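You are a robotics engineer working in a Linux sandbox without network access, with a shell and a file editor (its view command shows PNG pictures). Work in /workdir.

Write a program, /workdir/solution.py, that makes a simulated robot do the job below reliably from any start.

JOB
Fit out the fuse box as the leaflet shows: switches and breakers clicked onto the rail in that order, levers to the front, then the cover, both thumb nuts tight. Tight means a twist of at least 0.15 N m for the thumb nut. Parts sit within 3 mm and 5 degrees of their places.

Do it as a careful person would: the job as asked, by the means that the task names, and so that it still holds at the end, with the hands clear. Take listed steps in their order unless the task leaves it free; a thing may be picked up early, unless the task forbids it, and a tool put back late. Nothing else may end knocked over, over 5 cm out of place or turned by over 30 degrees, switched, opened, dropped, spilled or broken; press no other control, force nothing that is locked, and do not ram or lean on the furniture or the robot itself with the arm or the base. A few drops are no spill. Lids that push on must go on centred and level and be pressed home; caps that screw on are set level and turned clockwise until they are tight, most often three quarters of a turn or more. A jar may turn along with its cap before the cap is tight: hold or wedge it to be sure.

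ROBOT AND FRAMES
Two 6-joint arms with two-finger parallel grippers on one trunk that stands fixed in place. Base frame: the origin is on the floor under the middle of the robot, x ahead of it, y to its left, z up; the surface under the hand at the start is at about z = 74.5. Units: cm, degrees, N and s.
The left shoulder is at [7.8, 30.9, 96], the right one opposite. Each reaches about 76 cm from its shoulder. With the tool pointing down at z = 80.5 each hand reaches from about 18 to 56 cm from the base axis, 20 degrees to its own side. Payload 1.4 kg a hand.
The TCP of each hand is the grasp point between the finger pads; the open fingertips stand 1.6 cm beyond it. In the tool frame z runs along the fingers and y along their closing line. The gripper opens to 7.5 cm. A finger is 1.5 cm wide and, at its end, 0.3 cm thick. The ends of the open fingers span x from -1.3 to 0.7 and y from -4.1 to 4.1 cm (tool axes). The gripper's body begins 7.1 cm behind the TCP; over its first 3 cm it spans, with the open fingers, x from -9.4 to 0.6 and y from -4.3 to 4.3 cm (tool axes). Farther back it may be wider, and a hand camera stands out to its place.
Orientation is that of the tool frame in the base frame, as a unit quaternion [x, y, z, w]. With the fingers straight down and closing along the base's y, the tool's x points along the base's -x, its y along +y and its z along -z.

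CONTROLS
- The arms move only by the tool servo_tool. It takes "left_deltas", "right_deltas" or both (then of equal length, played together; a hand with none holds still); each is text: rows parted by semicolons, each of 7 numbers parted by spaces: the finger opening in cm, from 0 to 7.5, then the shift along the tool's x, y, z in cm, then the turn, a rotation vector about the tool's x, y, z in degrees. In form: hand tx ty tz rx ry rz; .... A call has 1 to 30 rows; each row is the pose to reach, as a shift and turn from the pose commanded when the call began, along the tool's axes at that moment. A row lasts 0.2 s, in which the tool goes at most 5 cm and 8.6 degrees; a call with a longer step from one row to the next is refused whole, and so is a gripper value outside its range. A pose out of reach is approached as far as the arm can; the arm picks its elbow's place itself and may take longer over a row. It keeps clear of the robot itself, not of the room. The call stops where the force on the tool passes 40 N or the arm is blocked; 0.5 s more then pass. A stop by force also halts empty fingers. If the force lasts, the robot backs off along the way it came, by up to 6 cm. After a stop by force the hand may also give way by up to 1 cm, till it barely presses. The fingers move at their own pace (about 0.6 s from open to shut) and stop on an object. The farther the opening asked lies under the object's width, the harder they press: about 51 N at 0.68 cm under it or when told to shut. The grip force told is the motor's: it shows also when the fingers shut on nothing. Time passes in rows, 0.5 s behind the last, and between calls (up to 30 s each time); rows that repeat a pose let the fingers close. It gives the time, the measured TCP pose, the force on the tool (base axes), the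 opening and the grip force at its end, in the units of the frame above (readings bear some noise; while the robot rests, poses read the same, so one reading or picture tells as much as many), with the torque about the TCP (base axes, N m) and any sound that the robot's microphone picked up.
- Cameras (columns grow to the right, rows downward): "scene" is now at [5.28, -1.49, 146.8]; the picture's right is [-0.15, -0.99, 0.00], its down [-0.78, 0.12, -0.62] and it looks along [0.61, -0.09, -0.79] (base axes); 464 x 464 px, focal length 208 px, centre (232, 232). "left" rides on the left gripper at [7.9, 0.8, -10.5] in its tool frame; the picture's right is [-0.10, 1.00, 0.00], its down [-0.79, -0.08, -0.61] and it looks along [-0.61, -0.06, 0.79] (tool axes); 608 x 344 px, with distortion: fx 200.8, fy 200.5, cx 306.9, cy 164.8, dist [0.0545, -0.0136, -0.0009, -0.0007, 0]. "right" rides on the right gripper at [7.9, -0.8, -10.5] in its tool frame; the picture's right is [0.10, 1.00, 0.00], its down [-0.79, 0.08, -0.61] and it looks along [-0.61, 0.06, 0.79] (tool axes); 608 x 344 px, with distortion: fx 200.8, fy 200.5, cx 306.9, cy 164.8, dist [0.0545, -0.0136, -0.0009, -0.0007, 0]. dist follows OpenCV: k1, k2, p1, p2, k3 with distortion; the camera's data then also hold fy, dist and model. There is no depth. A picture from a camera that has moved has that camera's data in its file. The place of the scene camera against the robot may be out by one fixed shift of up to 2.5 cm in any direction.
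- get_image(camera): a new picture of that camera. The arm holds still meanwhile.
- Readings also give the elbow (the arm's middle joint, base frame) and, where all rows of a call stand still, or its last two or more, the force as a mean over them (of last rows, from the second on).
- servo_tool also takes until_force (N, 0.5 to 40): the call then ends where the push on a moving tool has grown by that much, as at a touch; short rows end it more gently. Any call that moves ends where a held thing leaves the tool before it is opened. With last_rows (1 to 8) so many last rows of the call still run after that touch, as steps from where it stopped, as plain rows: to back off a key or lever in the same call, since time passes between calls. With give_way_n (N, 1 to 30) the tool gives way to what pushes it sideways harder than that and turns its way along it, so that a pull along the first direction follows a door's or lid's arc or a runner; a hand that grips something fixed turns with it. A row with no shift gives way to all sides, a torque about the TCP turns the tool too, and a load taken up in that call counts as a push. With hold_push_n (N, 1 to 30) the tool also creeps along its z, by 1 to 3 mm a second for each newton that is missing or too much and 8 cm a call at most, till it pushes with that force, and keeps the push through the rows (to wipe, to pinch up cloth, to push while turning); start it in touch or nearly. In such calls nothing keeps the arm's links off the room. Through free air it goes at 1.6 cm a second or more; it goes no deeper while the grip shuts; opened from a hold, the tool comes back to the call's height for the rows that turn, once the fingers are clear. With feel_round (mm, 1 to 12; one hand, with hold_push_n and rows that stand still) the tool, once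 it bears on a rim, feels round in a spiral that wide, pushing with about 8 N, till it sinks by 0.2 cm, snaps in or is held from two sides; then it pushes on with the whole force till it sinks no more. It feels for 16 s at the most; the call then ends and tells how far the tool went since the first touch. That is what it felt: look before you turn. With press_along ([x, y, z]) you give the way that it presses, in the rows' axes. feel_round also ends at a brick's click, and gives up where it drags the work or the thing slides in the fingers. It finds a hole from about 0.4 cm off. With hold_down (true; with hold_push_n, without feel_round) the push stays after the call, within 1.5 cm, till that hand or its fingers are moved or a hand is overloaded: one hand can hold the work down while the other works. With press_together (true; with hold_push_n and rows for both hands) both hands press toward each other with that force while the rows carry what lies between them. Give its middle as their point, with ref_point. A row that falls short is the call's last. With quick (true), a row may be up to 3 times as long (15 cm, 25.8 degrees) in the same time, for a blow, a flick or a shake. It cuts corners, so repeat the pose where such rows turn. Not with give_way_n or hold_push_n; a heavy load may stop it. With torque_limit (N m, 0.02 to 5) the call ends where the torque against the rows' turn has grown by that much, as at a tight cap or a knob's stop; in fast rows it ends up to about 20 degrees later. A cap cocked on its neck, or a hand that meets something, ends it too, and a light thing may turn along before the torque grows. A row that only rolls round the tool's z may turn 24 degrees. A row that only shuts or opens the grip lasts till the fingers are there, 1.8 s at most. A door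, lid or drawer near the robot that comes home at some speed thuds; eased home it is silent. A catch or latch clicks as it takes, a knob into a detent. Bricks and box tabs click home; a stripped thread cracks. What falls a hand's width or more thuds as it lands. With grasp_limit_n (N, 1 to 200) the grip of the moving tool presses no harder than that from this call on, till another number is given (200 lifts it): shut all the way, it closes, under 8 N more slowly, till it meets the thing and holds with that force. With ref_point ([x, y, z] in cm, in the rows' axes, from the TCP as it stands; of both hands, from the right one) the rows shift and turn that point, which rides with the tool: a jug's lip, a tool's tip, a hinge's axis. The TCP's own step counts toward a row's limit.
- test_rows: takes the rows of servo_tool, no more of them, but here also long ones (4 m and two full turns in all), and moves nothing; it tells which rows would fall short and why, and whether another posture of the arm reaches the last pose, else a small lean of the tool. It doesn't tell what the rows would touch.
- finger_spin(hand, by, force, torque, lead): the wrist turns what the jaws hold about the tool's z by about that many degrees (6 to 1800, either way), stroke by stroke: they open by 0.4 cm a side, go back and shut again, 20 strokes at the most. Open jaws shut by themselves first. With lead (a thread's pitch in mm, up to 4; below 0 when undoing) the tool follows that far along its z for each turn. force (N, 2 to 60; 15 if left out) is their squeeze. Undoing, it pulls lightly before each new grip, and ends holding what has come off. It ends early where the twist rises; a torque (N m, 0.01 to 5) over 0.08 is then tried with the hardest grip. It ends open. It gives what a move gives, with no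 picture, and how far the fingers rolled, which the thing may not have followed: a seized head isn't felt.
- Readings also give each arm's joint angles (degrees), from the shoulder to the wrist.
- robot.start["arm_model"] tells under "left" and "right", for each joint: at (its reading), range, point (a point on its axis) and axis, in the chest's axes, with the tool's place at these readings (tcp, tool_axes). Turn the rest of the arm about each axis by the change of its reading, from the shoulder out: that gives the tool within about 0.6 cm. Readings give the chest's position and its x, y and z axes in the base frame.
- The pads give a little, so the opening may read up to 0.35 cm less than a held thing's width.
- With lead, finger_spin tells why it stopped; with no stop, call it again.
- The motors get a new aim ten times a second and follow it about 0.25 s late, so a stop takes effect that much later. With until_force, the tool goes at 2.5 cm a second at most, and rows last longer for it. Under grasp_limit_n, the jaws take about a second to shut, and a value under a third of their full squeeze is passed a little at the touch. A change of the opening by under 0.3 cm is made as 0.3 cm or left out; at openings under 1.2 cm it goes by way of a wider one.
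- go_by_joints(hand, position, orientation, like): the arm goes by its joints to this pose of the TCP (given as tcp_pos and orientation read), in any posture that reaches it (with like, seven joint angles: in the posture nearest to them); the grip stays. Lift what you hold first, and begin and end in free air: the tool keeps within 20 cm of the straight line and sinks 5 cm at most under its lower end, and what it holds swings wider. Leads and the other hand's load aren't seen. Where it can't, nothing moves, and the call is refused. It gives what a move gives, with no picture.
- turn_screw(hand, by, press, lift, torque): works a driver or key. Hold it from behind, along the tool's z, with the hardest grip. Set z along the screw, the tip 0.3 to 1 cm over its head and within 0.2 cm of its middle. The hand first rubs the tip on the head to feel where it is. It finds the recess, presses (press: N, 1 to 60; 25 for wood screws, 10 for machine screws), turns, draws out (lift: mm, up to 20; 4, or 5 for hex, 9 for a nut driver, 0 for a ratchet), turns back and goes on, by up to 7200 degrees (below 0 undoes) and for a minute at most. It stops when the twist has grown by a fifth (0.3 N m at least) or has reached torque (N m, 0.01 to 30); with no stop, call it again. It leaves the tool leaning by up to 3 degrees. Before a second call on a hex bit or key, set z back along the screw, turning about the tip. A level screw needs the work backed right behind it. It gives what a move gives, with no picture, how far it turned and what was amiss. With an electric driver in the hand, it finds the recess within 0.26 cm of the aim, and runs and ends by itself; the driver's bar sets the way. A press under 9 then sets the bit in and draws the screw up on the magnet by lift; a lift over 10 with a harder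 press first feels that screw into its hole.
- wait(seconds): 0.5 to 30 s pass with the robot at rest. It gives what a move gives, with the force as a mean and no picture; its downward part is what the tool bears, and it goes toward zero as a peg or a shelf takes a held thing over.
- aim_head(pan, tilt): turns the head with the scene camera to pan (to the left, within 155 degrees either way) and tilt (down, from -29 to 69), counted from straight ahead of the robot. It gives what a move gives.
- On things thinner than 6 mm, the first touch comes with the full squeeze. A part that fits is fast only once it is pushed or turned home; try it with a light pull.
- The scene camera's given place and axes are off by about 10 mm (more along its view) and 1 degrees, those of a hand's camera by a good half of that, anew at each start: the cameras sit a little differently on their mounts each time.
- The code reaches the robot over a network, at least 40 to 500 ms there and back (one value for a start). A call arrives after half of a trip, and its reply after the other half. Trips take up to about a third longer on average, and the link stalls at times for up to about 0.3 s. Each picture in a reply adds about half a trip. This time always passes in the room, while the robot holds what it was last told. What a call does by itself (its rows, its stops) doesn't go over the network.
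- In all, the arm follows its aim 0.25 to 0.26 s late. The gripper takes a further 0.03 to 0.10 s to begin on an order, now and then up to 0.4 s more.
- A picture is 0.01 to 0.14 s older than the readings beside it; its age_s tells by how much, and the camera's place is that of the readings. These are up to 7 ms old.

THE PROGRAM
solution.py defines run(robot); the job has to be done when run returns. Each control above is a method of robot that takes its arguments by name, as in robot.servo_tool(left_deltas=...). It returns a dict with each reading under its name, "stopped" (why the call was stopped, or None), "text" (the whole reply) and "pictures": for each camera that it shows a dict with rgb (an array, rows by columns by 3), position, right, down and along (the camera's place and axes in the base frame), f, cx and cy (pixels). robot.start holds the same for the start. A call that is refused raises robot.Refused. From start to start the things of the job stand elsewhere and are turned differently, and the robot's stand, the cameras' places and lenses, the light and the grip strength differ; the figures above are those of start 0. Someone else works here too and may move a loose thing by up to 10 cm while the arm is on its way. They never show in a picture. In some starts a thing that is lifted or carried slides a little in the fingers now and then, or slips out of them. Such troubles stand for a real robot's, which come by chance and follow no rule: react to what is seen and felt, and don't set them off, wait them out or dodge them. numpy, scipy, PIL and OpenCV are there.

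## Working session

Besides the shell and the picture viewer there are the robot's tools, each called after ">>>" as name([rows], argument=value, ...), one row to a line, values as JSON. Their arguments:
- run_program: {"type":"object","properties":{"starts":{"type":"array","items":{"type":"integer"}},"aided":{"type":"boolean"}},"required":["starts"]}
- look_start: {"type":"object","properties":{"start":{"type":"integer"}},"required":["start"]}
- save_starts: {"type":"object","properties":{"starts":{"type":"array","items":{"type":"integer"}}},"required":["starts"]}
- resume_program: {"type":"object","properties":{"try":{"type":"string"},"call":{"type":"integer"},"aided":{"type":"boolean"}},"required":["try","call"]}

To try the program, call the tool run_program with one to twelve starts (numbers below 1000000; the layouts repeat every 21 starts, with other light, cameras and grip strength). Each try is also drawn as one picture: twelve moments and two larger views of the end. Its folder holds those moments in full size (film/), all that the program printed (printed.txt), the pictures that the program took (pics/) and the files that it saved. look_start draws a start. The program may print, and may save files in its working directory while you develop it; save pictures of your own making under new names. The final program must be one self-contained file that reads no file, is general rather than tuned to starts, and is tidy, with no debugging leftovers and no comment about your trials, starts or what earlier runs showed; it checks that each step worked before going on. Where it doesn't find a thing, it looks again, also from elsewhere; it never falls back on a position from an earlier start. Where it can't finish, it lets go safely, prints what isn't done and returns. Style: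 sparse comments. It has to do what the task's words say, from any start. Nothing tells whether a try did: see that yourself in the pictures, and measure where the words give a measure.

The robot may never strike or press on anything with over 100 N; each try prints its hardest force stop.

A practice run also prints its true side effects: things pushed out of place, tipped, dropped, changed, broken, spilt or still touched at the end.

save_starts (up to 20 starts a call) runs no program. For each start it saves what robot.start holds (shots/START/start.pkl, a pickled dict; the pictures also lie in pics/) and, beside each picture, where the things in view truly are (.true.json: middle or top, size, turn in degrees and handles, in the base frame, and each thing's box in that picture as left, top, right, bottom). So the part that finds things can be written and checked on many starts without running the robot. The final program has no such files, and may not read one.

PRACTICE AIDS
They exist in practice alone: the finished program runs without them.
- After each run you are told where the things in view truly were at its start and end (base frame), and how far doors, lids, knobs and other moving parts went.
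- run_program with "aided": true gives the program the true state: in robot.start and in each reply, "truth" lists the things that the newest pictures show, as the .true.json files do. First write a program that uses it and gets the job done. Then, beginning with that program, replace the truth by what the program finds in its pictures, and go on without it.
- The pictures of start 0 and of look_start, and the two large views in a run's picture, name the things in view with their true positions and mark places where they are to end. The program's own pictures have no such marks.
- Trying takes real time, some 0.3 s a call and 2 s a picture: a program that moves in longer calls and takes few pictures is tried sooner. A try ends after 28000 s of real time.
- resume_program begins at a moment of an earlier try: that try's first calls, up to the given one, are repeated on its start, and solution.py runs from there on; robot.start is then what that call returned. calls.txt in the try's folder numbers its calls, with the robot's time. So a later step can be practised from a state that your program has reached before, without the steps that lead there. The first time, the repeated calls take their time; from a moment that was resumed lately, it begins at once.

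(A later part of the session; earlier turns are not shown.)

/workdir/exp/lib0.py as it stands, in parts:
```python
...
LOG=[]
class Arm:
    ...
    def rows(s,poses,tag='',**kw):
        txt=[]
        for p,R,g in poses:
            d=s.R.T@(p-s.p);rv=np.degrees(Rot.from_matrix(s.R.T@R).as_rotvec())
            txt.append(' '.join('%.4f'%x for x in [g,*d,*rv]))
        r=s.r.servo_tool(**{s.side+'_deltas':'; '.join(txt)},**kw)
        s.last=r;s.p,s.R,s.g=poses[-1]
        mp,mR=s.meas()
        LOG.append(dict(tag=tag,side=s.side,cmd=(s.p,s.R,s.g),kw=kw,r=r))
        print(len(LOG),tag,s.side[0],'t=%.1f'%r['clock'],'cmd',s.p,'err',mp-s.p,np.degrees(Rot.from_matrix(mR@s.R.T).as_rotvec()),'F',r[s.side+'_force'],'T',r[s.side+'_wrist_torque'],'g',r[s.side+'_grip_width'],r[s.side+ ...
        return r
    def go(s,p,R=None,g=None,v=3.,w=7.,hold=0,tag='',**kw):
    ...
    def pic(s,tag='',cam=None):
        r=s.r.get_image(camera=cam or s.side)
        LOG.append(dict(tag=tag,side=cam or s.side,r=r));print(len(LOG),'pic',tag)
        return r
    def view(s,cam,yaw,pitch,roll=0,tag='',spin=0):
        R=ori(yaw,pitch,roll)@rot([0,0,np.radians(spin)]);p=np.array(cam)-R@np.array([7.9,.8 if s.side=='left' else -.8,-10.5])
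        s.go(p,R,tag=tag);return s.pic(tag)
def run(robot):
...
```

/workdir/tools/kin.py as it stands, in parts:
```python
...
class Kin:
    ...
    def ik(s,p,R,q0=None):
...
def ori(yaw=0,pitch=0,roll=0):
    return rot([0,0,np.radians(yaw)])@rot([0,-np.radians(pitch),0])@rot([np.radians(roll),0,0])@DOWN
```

View /workdir/runs/004_start15/film.png

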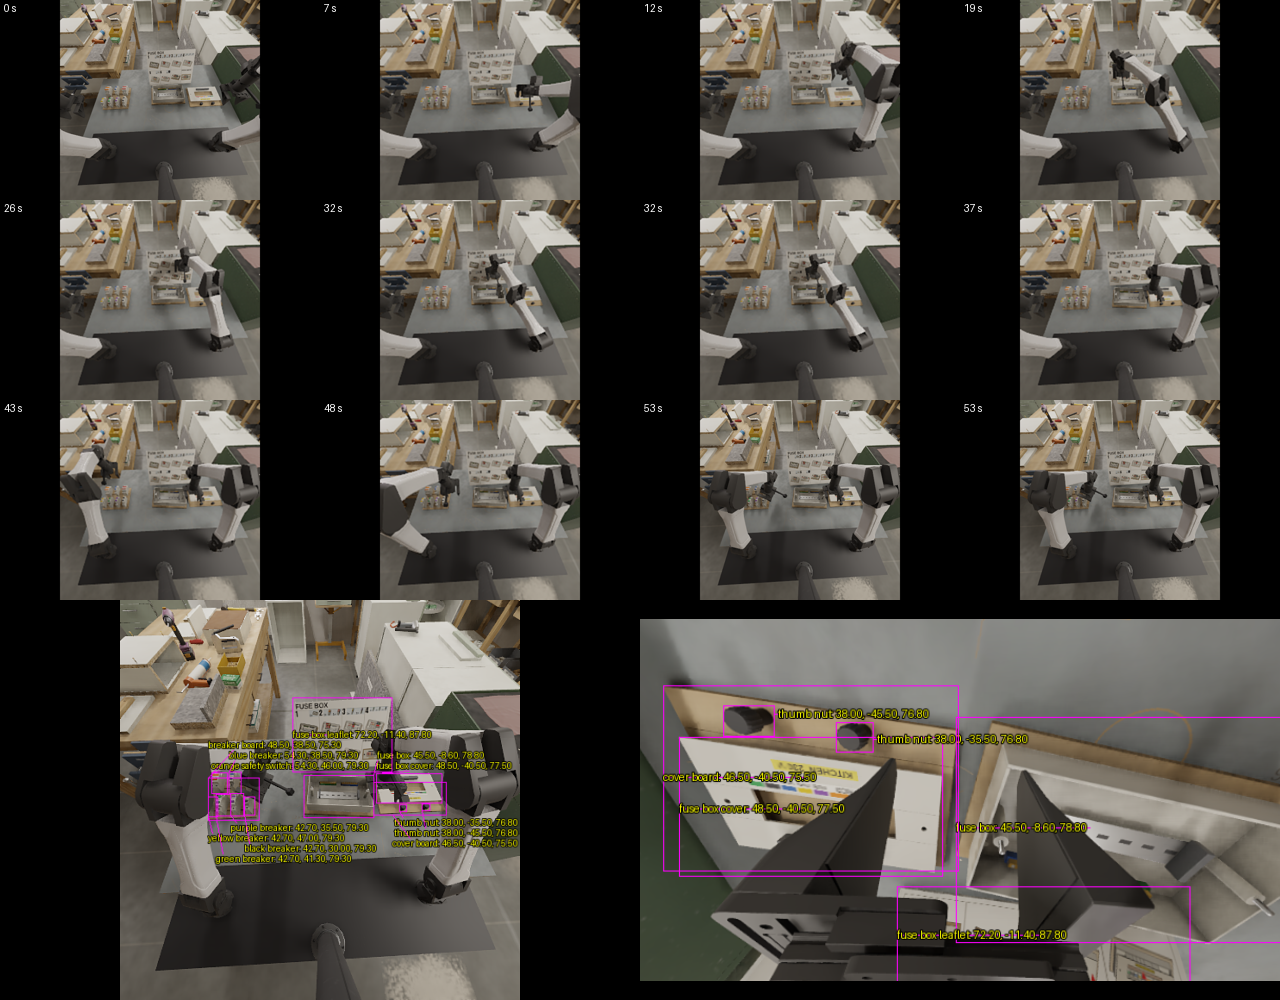

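```bash
cd /workdir; cat > tools/m.py <<'E'
import sys,glob
from PIL import Image,ImageDraw
# usage: m.py run scale cols n1 n2 ... 
run=glob.glob(f'/workdir/runs/{sys.argv[1]}*')[0];sc=float(sys.argv[2]);cols=int(sys.argv[3])
ims=[]
for n in sys.argv[4:]:
    crop=None
    if ':' in n: n,c=n.split(':');crop=tuple(map(int,c.split(',')))
    f=glob.glob(f'{run}/pics/{int(n):03d}_*.png')[0]
    im=Image.open(f).convert('RGB')
    if 'scene' not in f: im=im.rotate(180)
    if crop: im=im.crop(crop)
    im=im.resize((int(im.width*sc),int(im.height*sc)),Image.LANCZOS);ImageDraw.Draw(im).text((3,3),n,fill='yellow');ims.append(im)
w=max(i.width for i in ims);h=max(i.height for i in ims)
W=Image.new('RGB',(w*cols,h*((len(ims)+cols-1)//cols)))
for k,i in enumerate(ims): W.paste(i,(w*(k%cols),h*(k//cols)))
W.save('/workdir/v/a.png')
E
python3 tools/m.py 004 1.5 2 24 26 29 31 33 36; cp v/a.png v/b.png;  python3 tools/m.py 004 1.5 2 3 8 12 17 19 22
```

```text
(no output)
```

View /workdir/v/b.png

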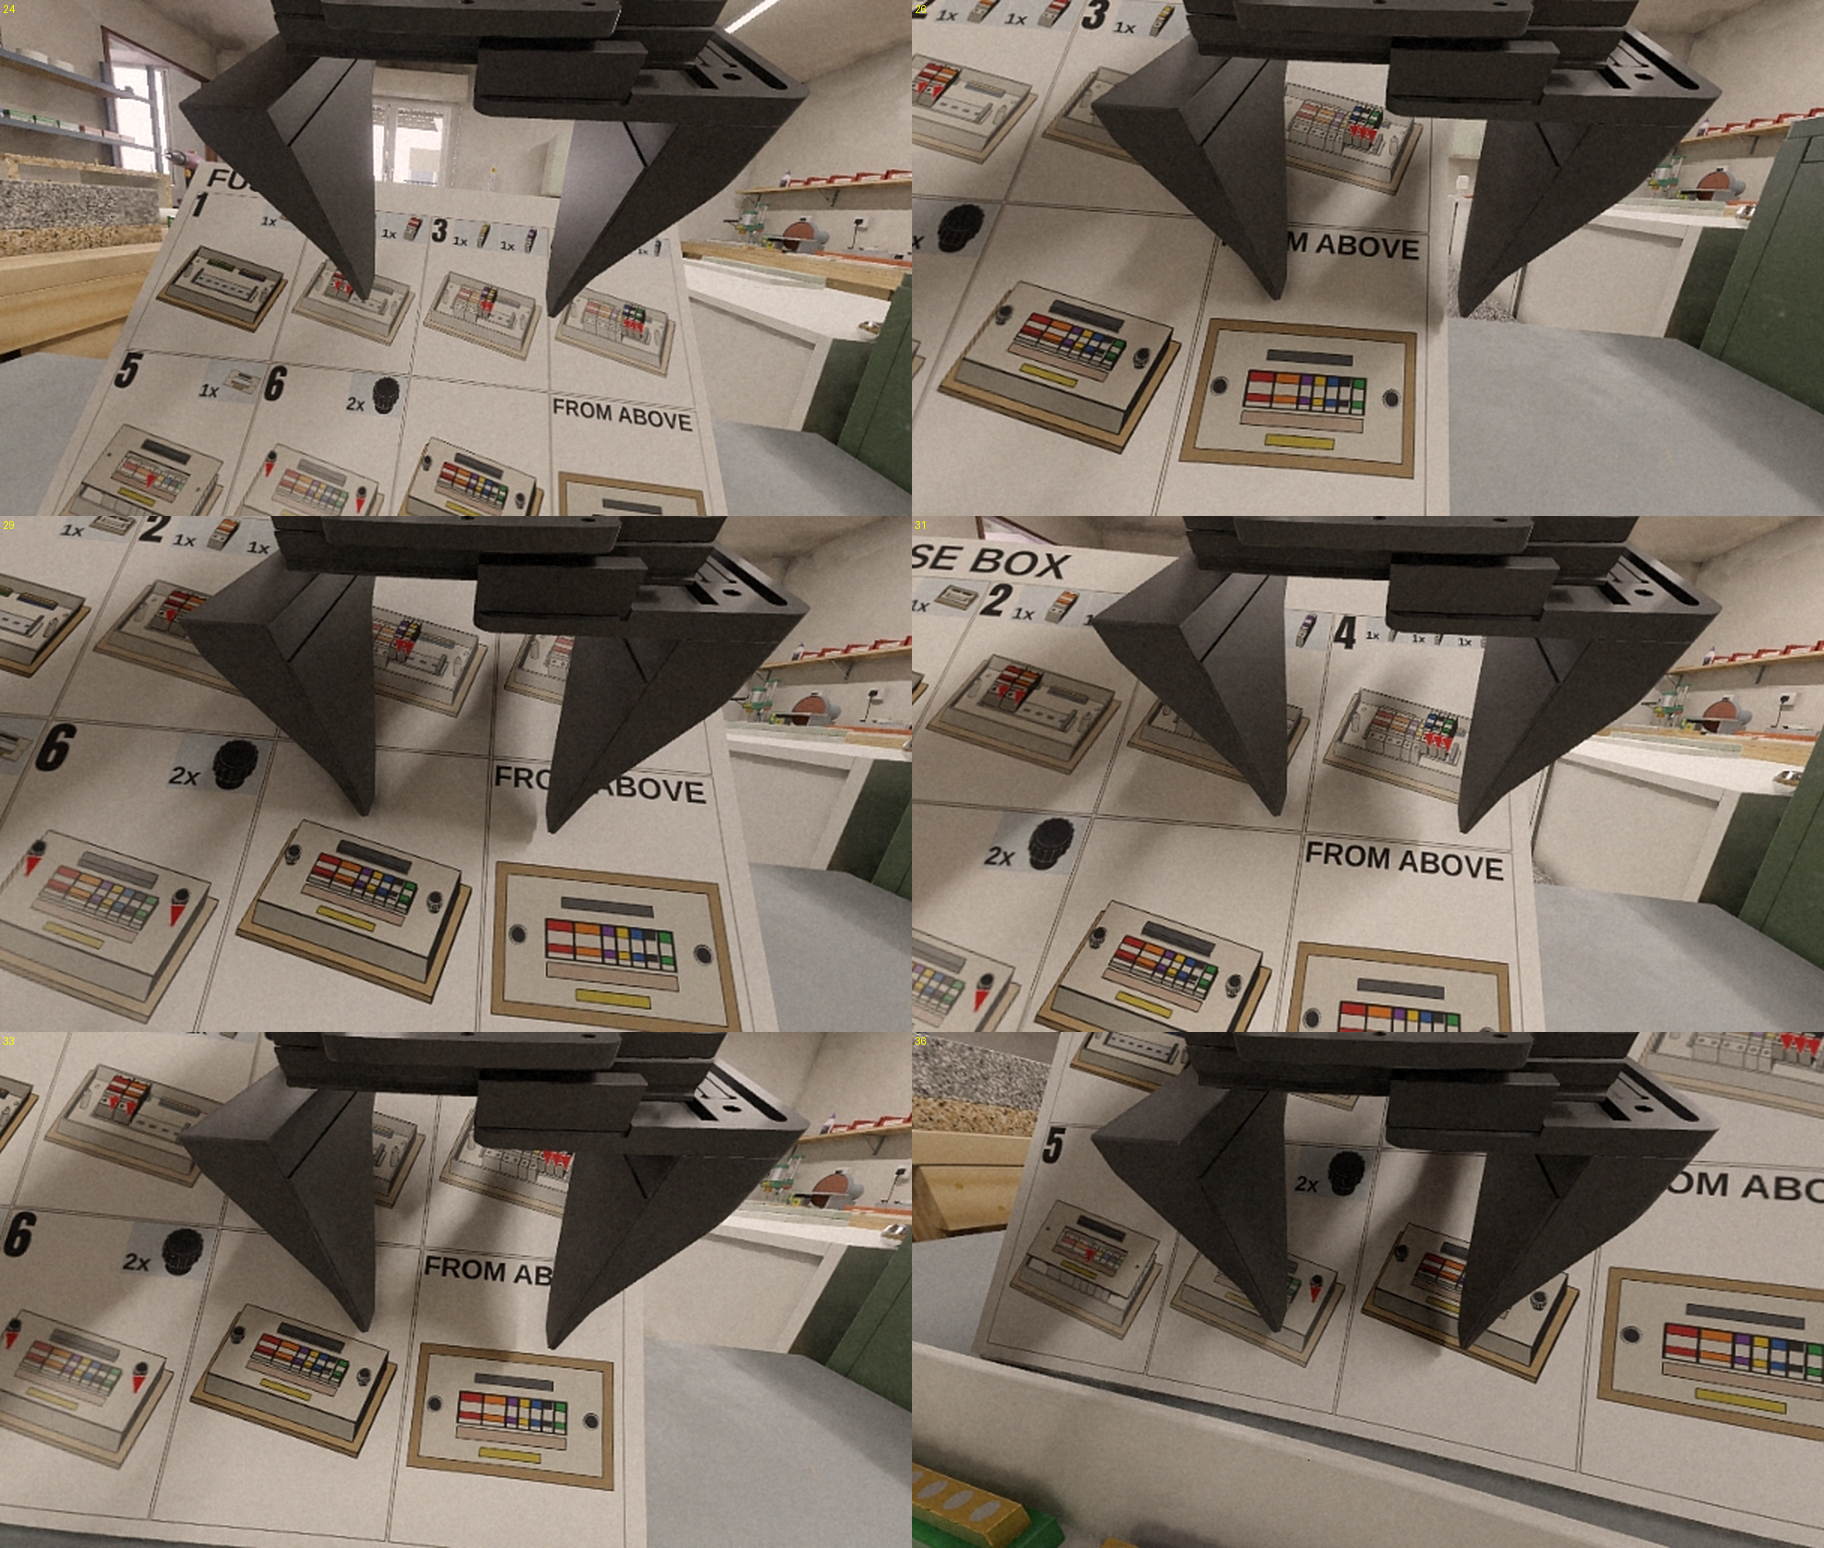

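View /workdir/v/a.png

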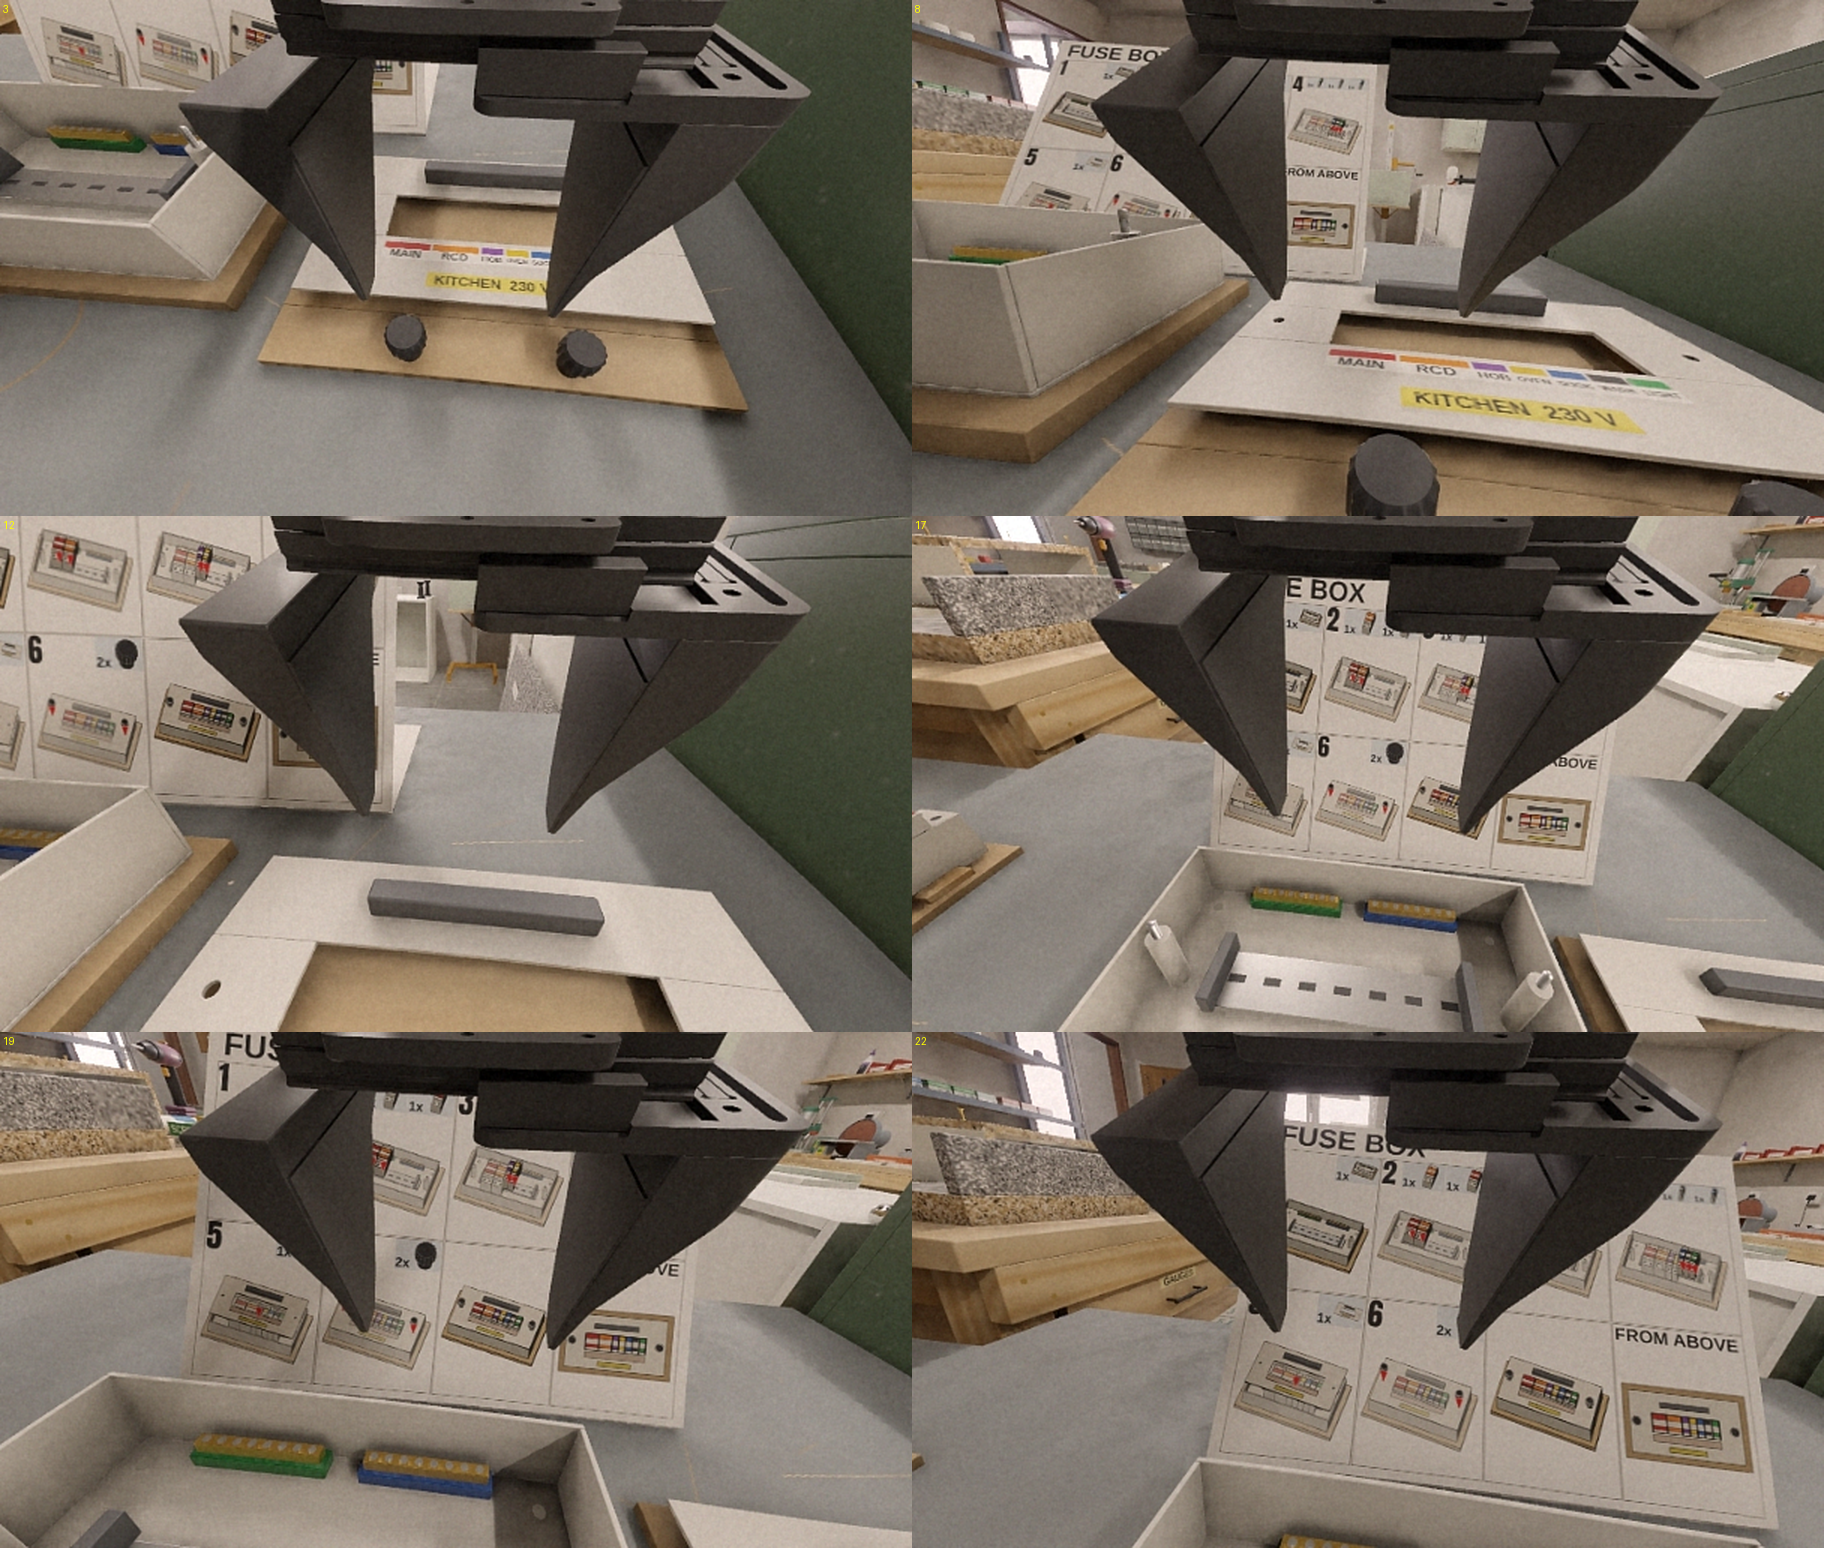

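```bash
cd /workdir; python3 tools/m.py 004 1.5 2 43 45 50 52 55 57
```

```text
(no output)
```

View /workdir/v/a.png

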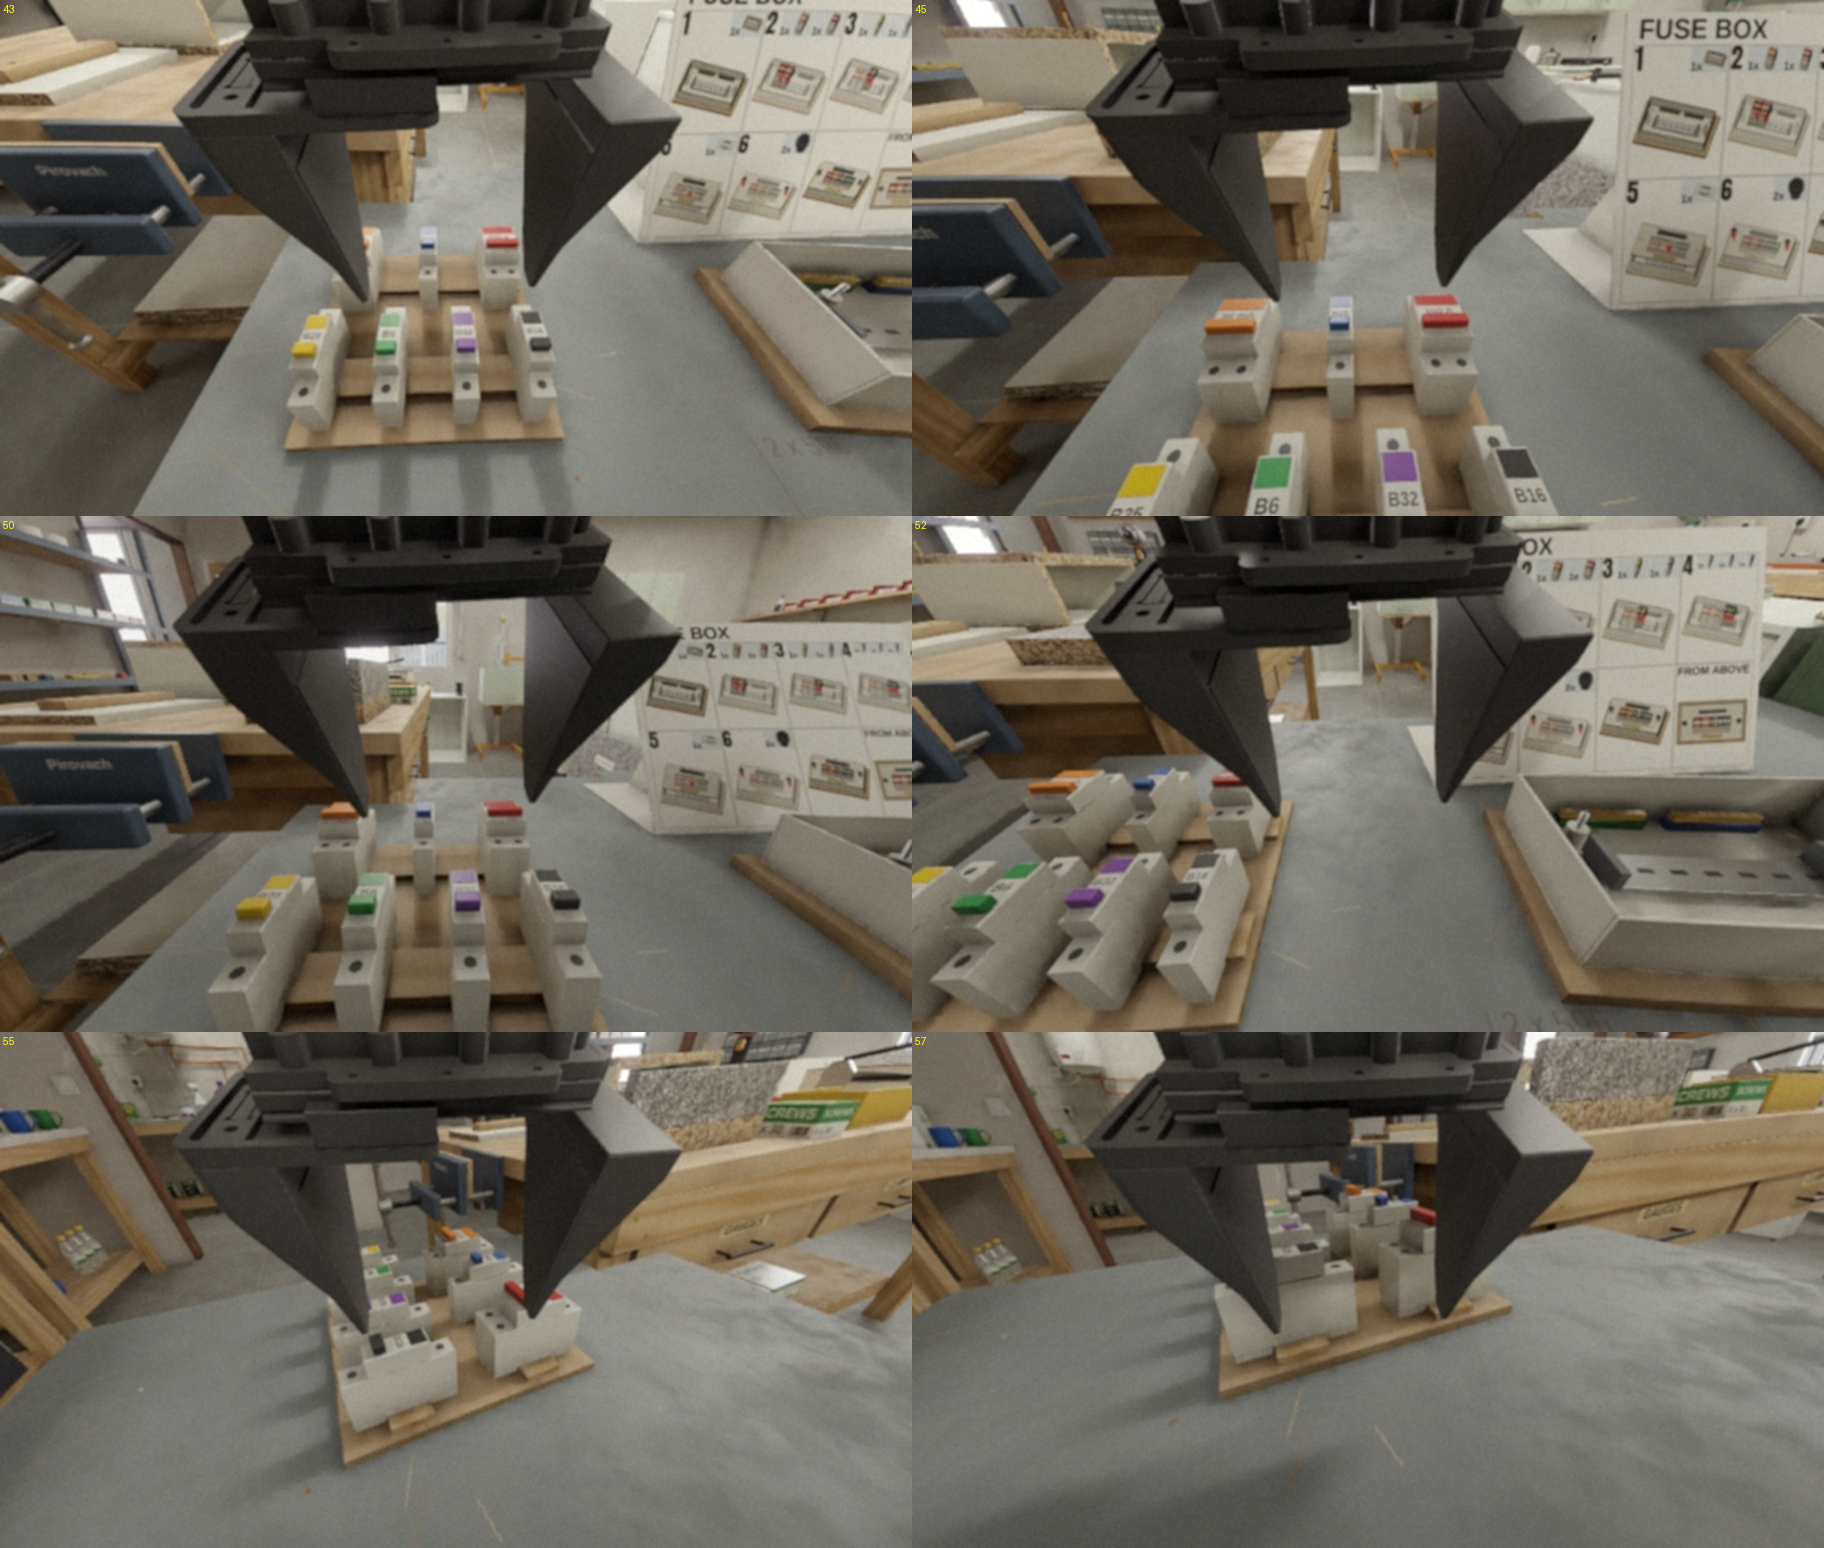

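```bash
cd /workdir; python3 - <<'E'
import pickle
d=pickle.load(open('runs/004_start15/log.pkl','rb'))
for t in d['log'][14]['r']['truth']: print(t)
print(len(d['log'][13]['r']['truth']))
for i in range(19,32):
    if 'cmd' in d['log'][i]: print(i,d['log'][i]['r']['right_joint angles'],[l for l in d['log'][i]['r']['text'].split('\n') if not l.startswith(('left_','right_','chest','head','clock'))])
E
python3 - <<'E'
import re
s=open('/workdir/exp/lib0.py').read()
s=s.replace("        LOG.append(dict(tag=tag,side=s.side,cmd","        if r['stopped']: s.p,s.R=mp,mR\n        LOG.append(dict(tag=tag,side=s.side,cmd")
s=s.replace("        s.go(p,R,tag=tag);return s.pic(tag)","""        q,e=s.kin.ik(p,R)
        if e>.05 or q[2]<22: print('unreachable',tag,q,e);return
        s.go(p,R,tag=tag);return s.pic(tag)""")
open('/workdir/exp/lib0.py','w').write(s)
E
cat > exp/e2.py <<'E'
def main(robot):
    L=Arm(robot,'left');R=Arm(robot,'right')
    R.view([36,-40,100],0,0,tag='cover')
    R.view([38,-40,92],0,0,tag='cover')
    R.view([40,-33,92],0,0,tag='cover')
    R.view([48,-52,94],90,0,tag='cover')
    R.view([46,-42,95],90,-25,tag='cover')
    R.view([36,-45,96],45,0,tag='cover')
    R.view([48,-30,96],-90,0,tag='cover')
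    R.view([38,-29,94],-90,0,tag='nut')
    R.view([25,-35,94],0,10,tag='nut')
    R.view([27,-40,86],0,25,tag='nut')
    R.view([26,-36.3,83],0,35,tag='nut')
    R.view([30,-30,102],0,0,tag='up')
    R.view([34,-9,102],0,0,tag='box')
    R.view([38,-12,99],0,0,tag='box')
    R.view([40,-20,99],45,0,tag='box')
    R.view([48,-22,99],90,0,tag='box')
    R.view([47,-13,102],90,-15,tag='box')
    R.view([48,-28,96],90,20,tag='box')
    R.view([30,-12,97],0,20,tag='box')
    R.view([24,-12,90],0,30,tag='box')
    R.view([30,-12,102],0,0,tag='box')
    R.view([48,-6,102],-90,-25,tag='box')
    R.view([46,2,102],-90,-20,tag='box')
    R.view([28,-20,100],0,0,tag='away')
    L.view([33,38,102],0,0,tag='brk')
    L.view([36,32,98],0,0,tag='brk')
    L.view([44,34,98],0,5,tag='brk')
    L.view([47,26,98],90,0,tag='brk')
    L.view([47,19,95],90,15,tag='brk')
    L.view([35,20,99],45,0,tag='brk')
    L.view([47,44,99],-90,0,tag='brk')
    L.view([47,10,100],-90,0,tag='box')
    L.view([40,6,100],-45,0,tag='box')
    L.view([30,20,95],-90,30,tag='grip')
    R.go([32,-12,80],ori());L.pic('grip')
    R.go([32,-12,80],ori(),g=0);L.pic('grip');R.pic('shut')
    R.go([32,-12,80],ori(90),g=4.5);L.pic('grip');R.pic('4.5')
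    R.go([32,-12,80],ori(0),g=1.8);R.pic('1.8')
    R.go([32,-15,80],ori(-80),g=7.5);L.pic('grip')
    L.pic(cam='scene')
E
cat > tools/dry.py <<'E'
import sys,pickle,numpy as np
ns={}
exec(open('/workdir/solution.py').read(),ns)
class Rb:
    start=pickle.load(open(f'/workdir/shots/{sys.argv[1]}/start.pkl','rb'))
    def servo_tool(s,**k): return s.start
    def get_image(s,**k): return s.start
import io,contextlib
f=io.StringIO()
with contextlib.redirect_stdout(f): ns['main'](Rb())
print([l for l in f.getvalue().split('\n') if 'unreach' in l])
E
cat tools/kin.py exp/lib0.py exp/e2.py > solution.py; python3 tools/dry.py 15
```

```text
{'name': 'fuse box cover', 'centre': [48.5, -40.5, 77.5], 'size': [27.0, 15.0, 1.9], 'yaw': -90.0, 'tilt': 0, 'foot_top_z': [76.6, 78.5]}
{'name': 'red main switch', 'centre': [54.3, 31.0, 79.3], 'size': [3.6, 8.2, 7.3], 'yaw': -90.0, 'tilt': 0, 'foot_top_z': [75.6, 82.9]}
{'name': 'orange safety switch', 'centre': [54.3, 46.0, 79.3], 'size': [3.6, 8.2, 7.3], 'yaw': -90.0, 'tilt': 0, 'foot_top_z': [75.6, 82.9]}
{'name': 'purple breaker', 'centre': [42.7, 35.5, 79.3], 'size': [1.8, 8.2, 7.3], 'yaw': -90.0, 'tilt': 0, 'foot_top_z': [75.6, 82.9]}
{'name': 'yellow breaker', 'centre': [42.7, 47.0, 79.3], 'size': [1.8, 8.2, 7.3], 'yaw': -90.0, 'tilt': 0, 'foot_top_z': [75.6, 82.9]}
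{'name': 'blue breaker', 'centre': [54.3, 38.5, 79.3], 'size': [1.8, 8.2, 7.3], 'yaw': -90.0, 'tilt': 0, 'foot_top_z': [75.6, 82.9]}
{'name': 'black breaker', 'centre': [42.7, 30.0, 79.3], 'size': [1.8, 8.2, 7.3], 'yaw': -90.0, 'tilt': 0, 'foot_top_z': [75.6, 82.9]}
{'name': 'green breaker', 'centre': [42.7, 41.3, 79.3], 'size': [1.8, 8.2, 7.3], 'yaw': -90.0, 'tilt': 0, 'foot_top_z': [75.6, 82.9]}
{'name': 'thumb nut', 'centre': [38.0, -35.5, 76.8], 'size': [2.4, 2.4, 2.9], 'yaw': -90.0, 'tilt': 0, 'foot_top_z': [75.4, 78.3]}
{'name': 'thumb nut', 'centre': [38.0, -45.5, 76.8], 'size': [2.4, 2.4, 2.9], 'yaw': -90.0, 'tilt': 0, 'foot_top_z': [75.4, 78.3]}
{'name': 'fuse box', 'centre': [49.0, -7.5, 78.8], 'size': [30.0, 18.0, 8.5], 'yaw': -90.0, 'tilt': 0, 'foot_top_z': [74.5, 83.0]}
{'name': 'fuse box leaflet', 'centre': [72.2, -11.5, 87.8], 'size': [42.0, 19.3, 26.5], 'yaw': -88.0, 'tilt': 0, 'foot_top_z': [74.5, 101.0]}
{'name': 'breaker board', 'centre': [48.5, 38.5, 75.3], 'size': [22.0, 22.0, 1.6], 'yaw': -90.0, 'tilt': 0, 'foot_top_z': [74.5, 76.1]}
{'name': 'cover board', 'centre': [46.5, -40.5, 75.5], 'size': [29.0, 20.0, 2.1], 'yaw': -90.0, 'tilt': 0, 'foot_top_z': [74.5, 76.6]}
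14
19 [19.1, 39.9, 0.0, 59.5, 37.7, 103.7, 13.8] ["right joints allow a turn about the tool's z of: [100.0, -130.0]"]
21 [1.0, 54.6, 0.0, 57.0, 27.6, 90.8, 0.8] ["right joints allow a turn about the tool's z of: [120.0, -120.0]"]
23 [11.0, 58.7, 0.0, 48.6, 32.4, 97.6, 8.5] ["right joints allow a turn about the tool's z of: [110.0, -130.0]"]
25 [5.8, 66.8, 0.0, 18.0, 49.0, 94.2, 4.1] ['right hand out of reach, approached as far as the arm can: row 4 (row 4: the arm is stretched; short by 1.0 cm and 0.0 degrees)', "right joints allow a turn about the tool's z of: [110.0, -120.0]"]
27 [7.2, 68.9, 0.0, 22.9, 51.1, 94.9, 5.0] ['right hand out of reach, approached as far as the arm can: row 1 (row 1: the arm is stretched; short by 0.9 cm and 0.0 degrees)', "right joints allow a turn about the tool's z of: [110.0, -120.0]", 'stops so far: 1', 'stopped in row 2 (right hand): the arm was blocked; the commanded pose is now the measured one']
29 [17.7, 74.2, 0.0, 25.6, 49.5, 94.0, 6.6] ["right joints allow a turn about the tool's z of: [110.0, -120.0]", 'stops so far: 2', 'stopped in row 5 (right hand): the arm was blocked; the commanded pose is now the measured one']
31 [20.9, 58.7, 0.0, 73.6, 23.6, 96.1, 12.6] ["right joints allow a turn about the tool's z of: [110.0, -130.0]", 'stops so far: 2']
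['unreachable box [ 37.21  68.1   19.69  88.   101.96 -52.26] 7.957555348668588', 'unreachable box [ 38.79  72.61   9.27  88.    90.02 -51.25] 1.037064385418244', 'unreachable box [38.3  73.58  8.   88.   90.01 -6.73] 2.992144973739249']
```

>>> run_program(starts=[15], aided=true)

```text
start 15: the program ran to its end; ended at 95 s after 75 calls; force stops 0; side effects: none; picture: runs/005_start15/film.png
truly, at the start (base frame, cm): fuse box cover middle [48.5, -40.5, 77.5], turned -90.0 degrees; red main switch middle [54.3, 31.0, 79.3], turned -90.0 degrees; orange safety switch middle [54.3, 46.0, 79.3], turned -90.0 degrees; purple breaker middle [42.7, 35.5, 79.3], turned -90.0 degrees; yellow breaker middle [42.7, 47.0, 79.3], turned -90.0 degrees; blue breaker middle [54.3, 38.5, 79.3], turned -90.0 degrees; black breaker middle [42.7, 30.0, 79.3], turned -90.0 degrees; green breaker middle [42.7, 41.3, 79.3], turned -90.0 degrees; thumb nut middle [38.0, -35.5, 76.8], turned -90.0 degrees; thumb nut middle [38.0, -45.5, 76.8], turned -90.0 degrees; cover board middle [46.5, -40.5, 75.5], turned -90.0 degrees; breaker board middle [48.5, 38.5, 75.3], turned -90.0 degrees
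truly, at the end (base frame, cm): fuse box cover middle [48.5, -40.5, 77.5], turned -90.0 degrees; purple breaker middle [42.7, 35.5, 79.3], turned -90.0 degrees; black breaker middle [42.7, 30.0, 79.3], turned -90.0 degrees; green breaker middle [42.7, 41.3, 79.3], turned -90.0 degrees; thumb nut middle [37.9, -35.5, 76.8], turned -92.0 degrees; thumb nut middle [38.0, -45.5, 76.8], turned -90.0 degrees; fuse box middle [49.0, -7.5, 78.8], turned -90.0 degrees; cover board middle [46.5, -40.5, 75.5], turned -90.0 degrees; breaker board middle [48.5, 38.5, 75.3], turned -90.0 degrees; fuse box leaflet middle [72.2, -11.5, 87.8], turned -88.0 degrees
ne  []
42 pic box
43 box r t=52.4 cmd [46.8  -1.83 89.43] err [ 0.08 -0.09  0.23] [ 0.27 -0.28  0.2 ] F [-2.8, -1.0, 0.6] T [-0.02, -0.01, 0.02] g 7.49 0.0 None  []
44 pic box
45 away r t=56.2 cmd [ 35.9 -19.2  89.5] err [ 0.11 -0.1  -0.12] [ 0.    0.23 -0.11] F [1.3, 1.0, -0.4] T [0.01, 0.0, -0.02] g 7.49 0.0 None  []
46 pic away
47 brk l t=58.9 cmd [40.9 37.2 91.5] err [ 0.12 -0.04  0.11] [ 0.23 -0.34  0.11] F [-1.8, 0.1, -0.8] T [-0.04, -0.04, -0.03] g 7.49 0.2 None  []
48 pic brk
49 brk l t=60.5 cmd [43.9 31.2 87.5] err [-0.06 -0.14  0.08] [-0.   -0.11 -0.  ] F [-1.9, 0.6, 0.5] T [-0.04, 0.0, -0.04] g 7.49 0.0 None  []
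50 pic brk
51 brk l t=62.4 cmd [52.79 33.2  88.23] err [-0.02 -0.12 -0.07] [ 0.22 -0.04  0.24] F [-3.9, 0.6, -0.9] T [0.02, -0.03, 0.01] g 7.49 0.1 None  []
52 pic brk
53 brk l t=66.1 cmd [47.8 33.9 87.5] err [-0.01  0.03 -0.16] [ 0.16  0.32 -0.08] F [2.3, 0.3, 0.2] T [0.02, 0.01, 0.04] g 7.49 0.1 None  []
54 pic brk
55 brk l t=67.8 cmd [47.8  29.35 86.9 ] err [-0.1   0.03 -0.23] [-0.13  0.28 -0.29] F [-0.3, -0.2, -0.4] T [-0.05, -0.01, -0.01] g 7.49 0.0 None  []
56 pic brk
57 brk l t=70.3 cmd [41.15 25.02 88.5 ] err [ 0.1   0.1  -0.04] [ 0.19 -0.17  0.28] F [2.1, 0.0, 0.0] T [0.01, -0.06, 0.01] g 7.49 0.1 None  []
58 pic brk
59 brk l t=75.3 cmd [46.2 36.1 88.5] err [-0.1  -0.11 -0.25] [0.16 0.32 0.08] F [-0.6, -0.1, -0.9] T [-0.01, 0.01, 0.04] g 7.49 0.2 None  []
60 pic brk
unreachable box [ 38.79  72.61   9.27  88.    90.02 -51.25] 1.037064385418244
unreachable box [38.3  73.58  8.   88.   90.01 -6.73] 2.992144973739249
61 grip l t=78.7 cmd [29.2   7.91 89.86] err [ 0.2   0.12 -0.11] [0.26 0.3  0.17] F [0.8, 0.4, -0.5] T [0.0, -0.02, -0.01] g 7.49 0.0 None  []
62 pic grip
63  r t=80.7 cmd [ 32. -12.  80.] err [0.09 0.06 0.03] [ 0.34 -0.23  0.  ] F [1.5, 0.3, -0.1] T [-0.02, 0.03, 0.02] g 7.49 0.0 None  []
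64 pic grip
65  r t=82.5 cmd [ 32. -12.  80.] err [ 0.15 -0.15 -0.06] [ 0.23 -0.34 -0.11] F [-0.1, -0.5, 0.2] T [0.03, 0.01, -0.01] g 0.0 39.0 None  []
66 pic grip
67 pic shut
68  r t=86.5 cmd [ 32. -12.  80.] err [-0.01 -0.1  -0.12] [-0.08  0.24 -0.4 ] F [1.9, 0.8, -0.4] T [0.0, 0.0, 0.03] g 4.54 0.1 None  []
69 pic grip
70 pic 4.5
71  r t=90.5 cmd [ 32. -12.  80.] err [-0.11 -0.02 -0.18] [-0.34  0.34  0.34] F [0.3, 0.1, 1.0] T [-0.01, 0.0, 0.02] g 1.82 0.0 None  []
72 pic 1.8
73  r t=94.0 cmd [ 32. -15.  80.] err [-0.09 -0.01 -0.08] [-0.09  0.07  0.39] F [1.7, -0.1, -1.6] T [0.03, 0.02, 0.03] g 7.49 0.0 None  []
74 pic grip
75 pic
```

```bash
cd /workdir; N=($(ls runs/005*/pics/*.png | xargs -n1 basename | cut -c1-3 | grep -v 000 | sed 's/^0*//')); echo ${N[@]}; python3 tools/m.py 005 1.0 3 ${N[@]:0:21}; cp v/a.png v/b.png; python3 tools/m.py 005 1.0 3 ${N[@]:21:18}
```

```text
2 4 7 9 12 14 17 19 22 24 26 29 31 33 36 38 40 43 45 47 50 52 55 57 59 62 64 67 69 72 74 77 79 80 83 84 86 89 90
```

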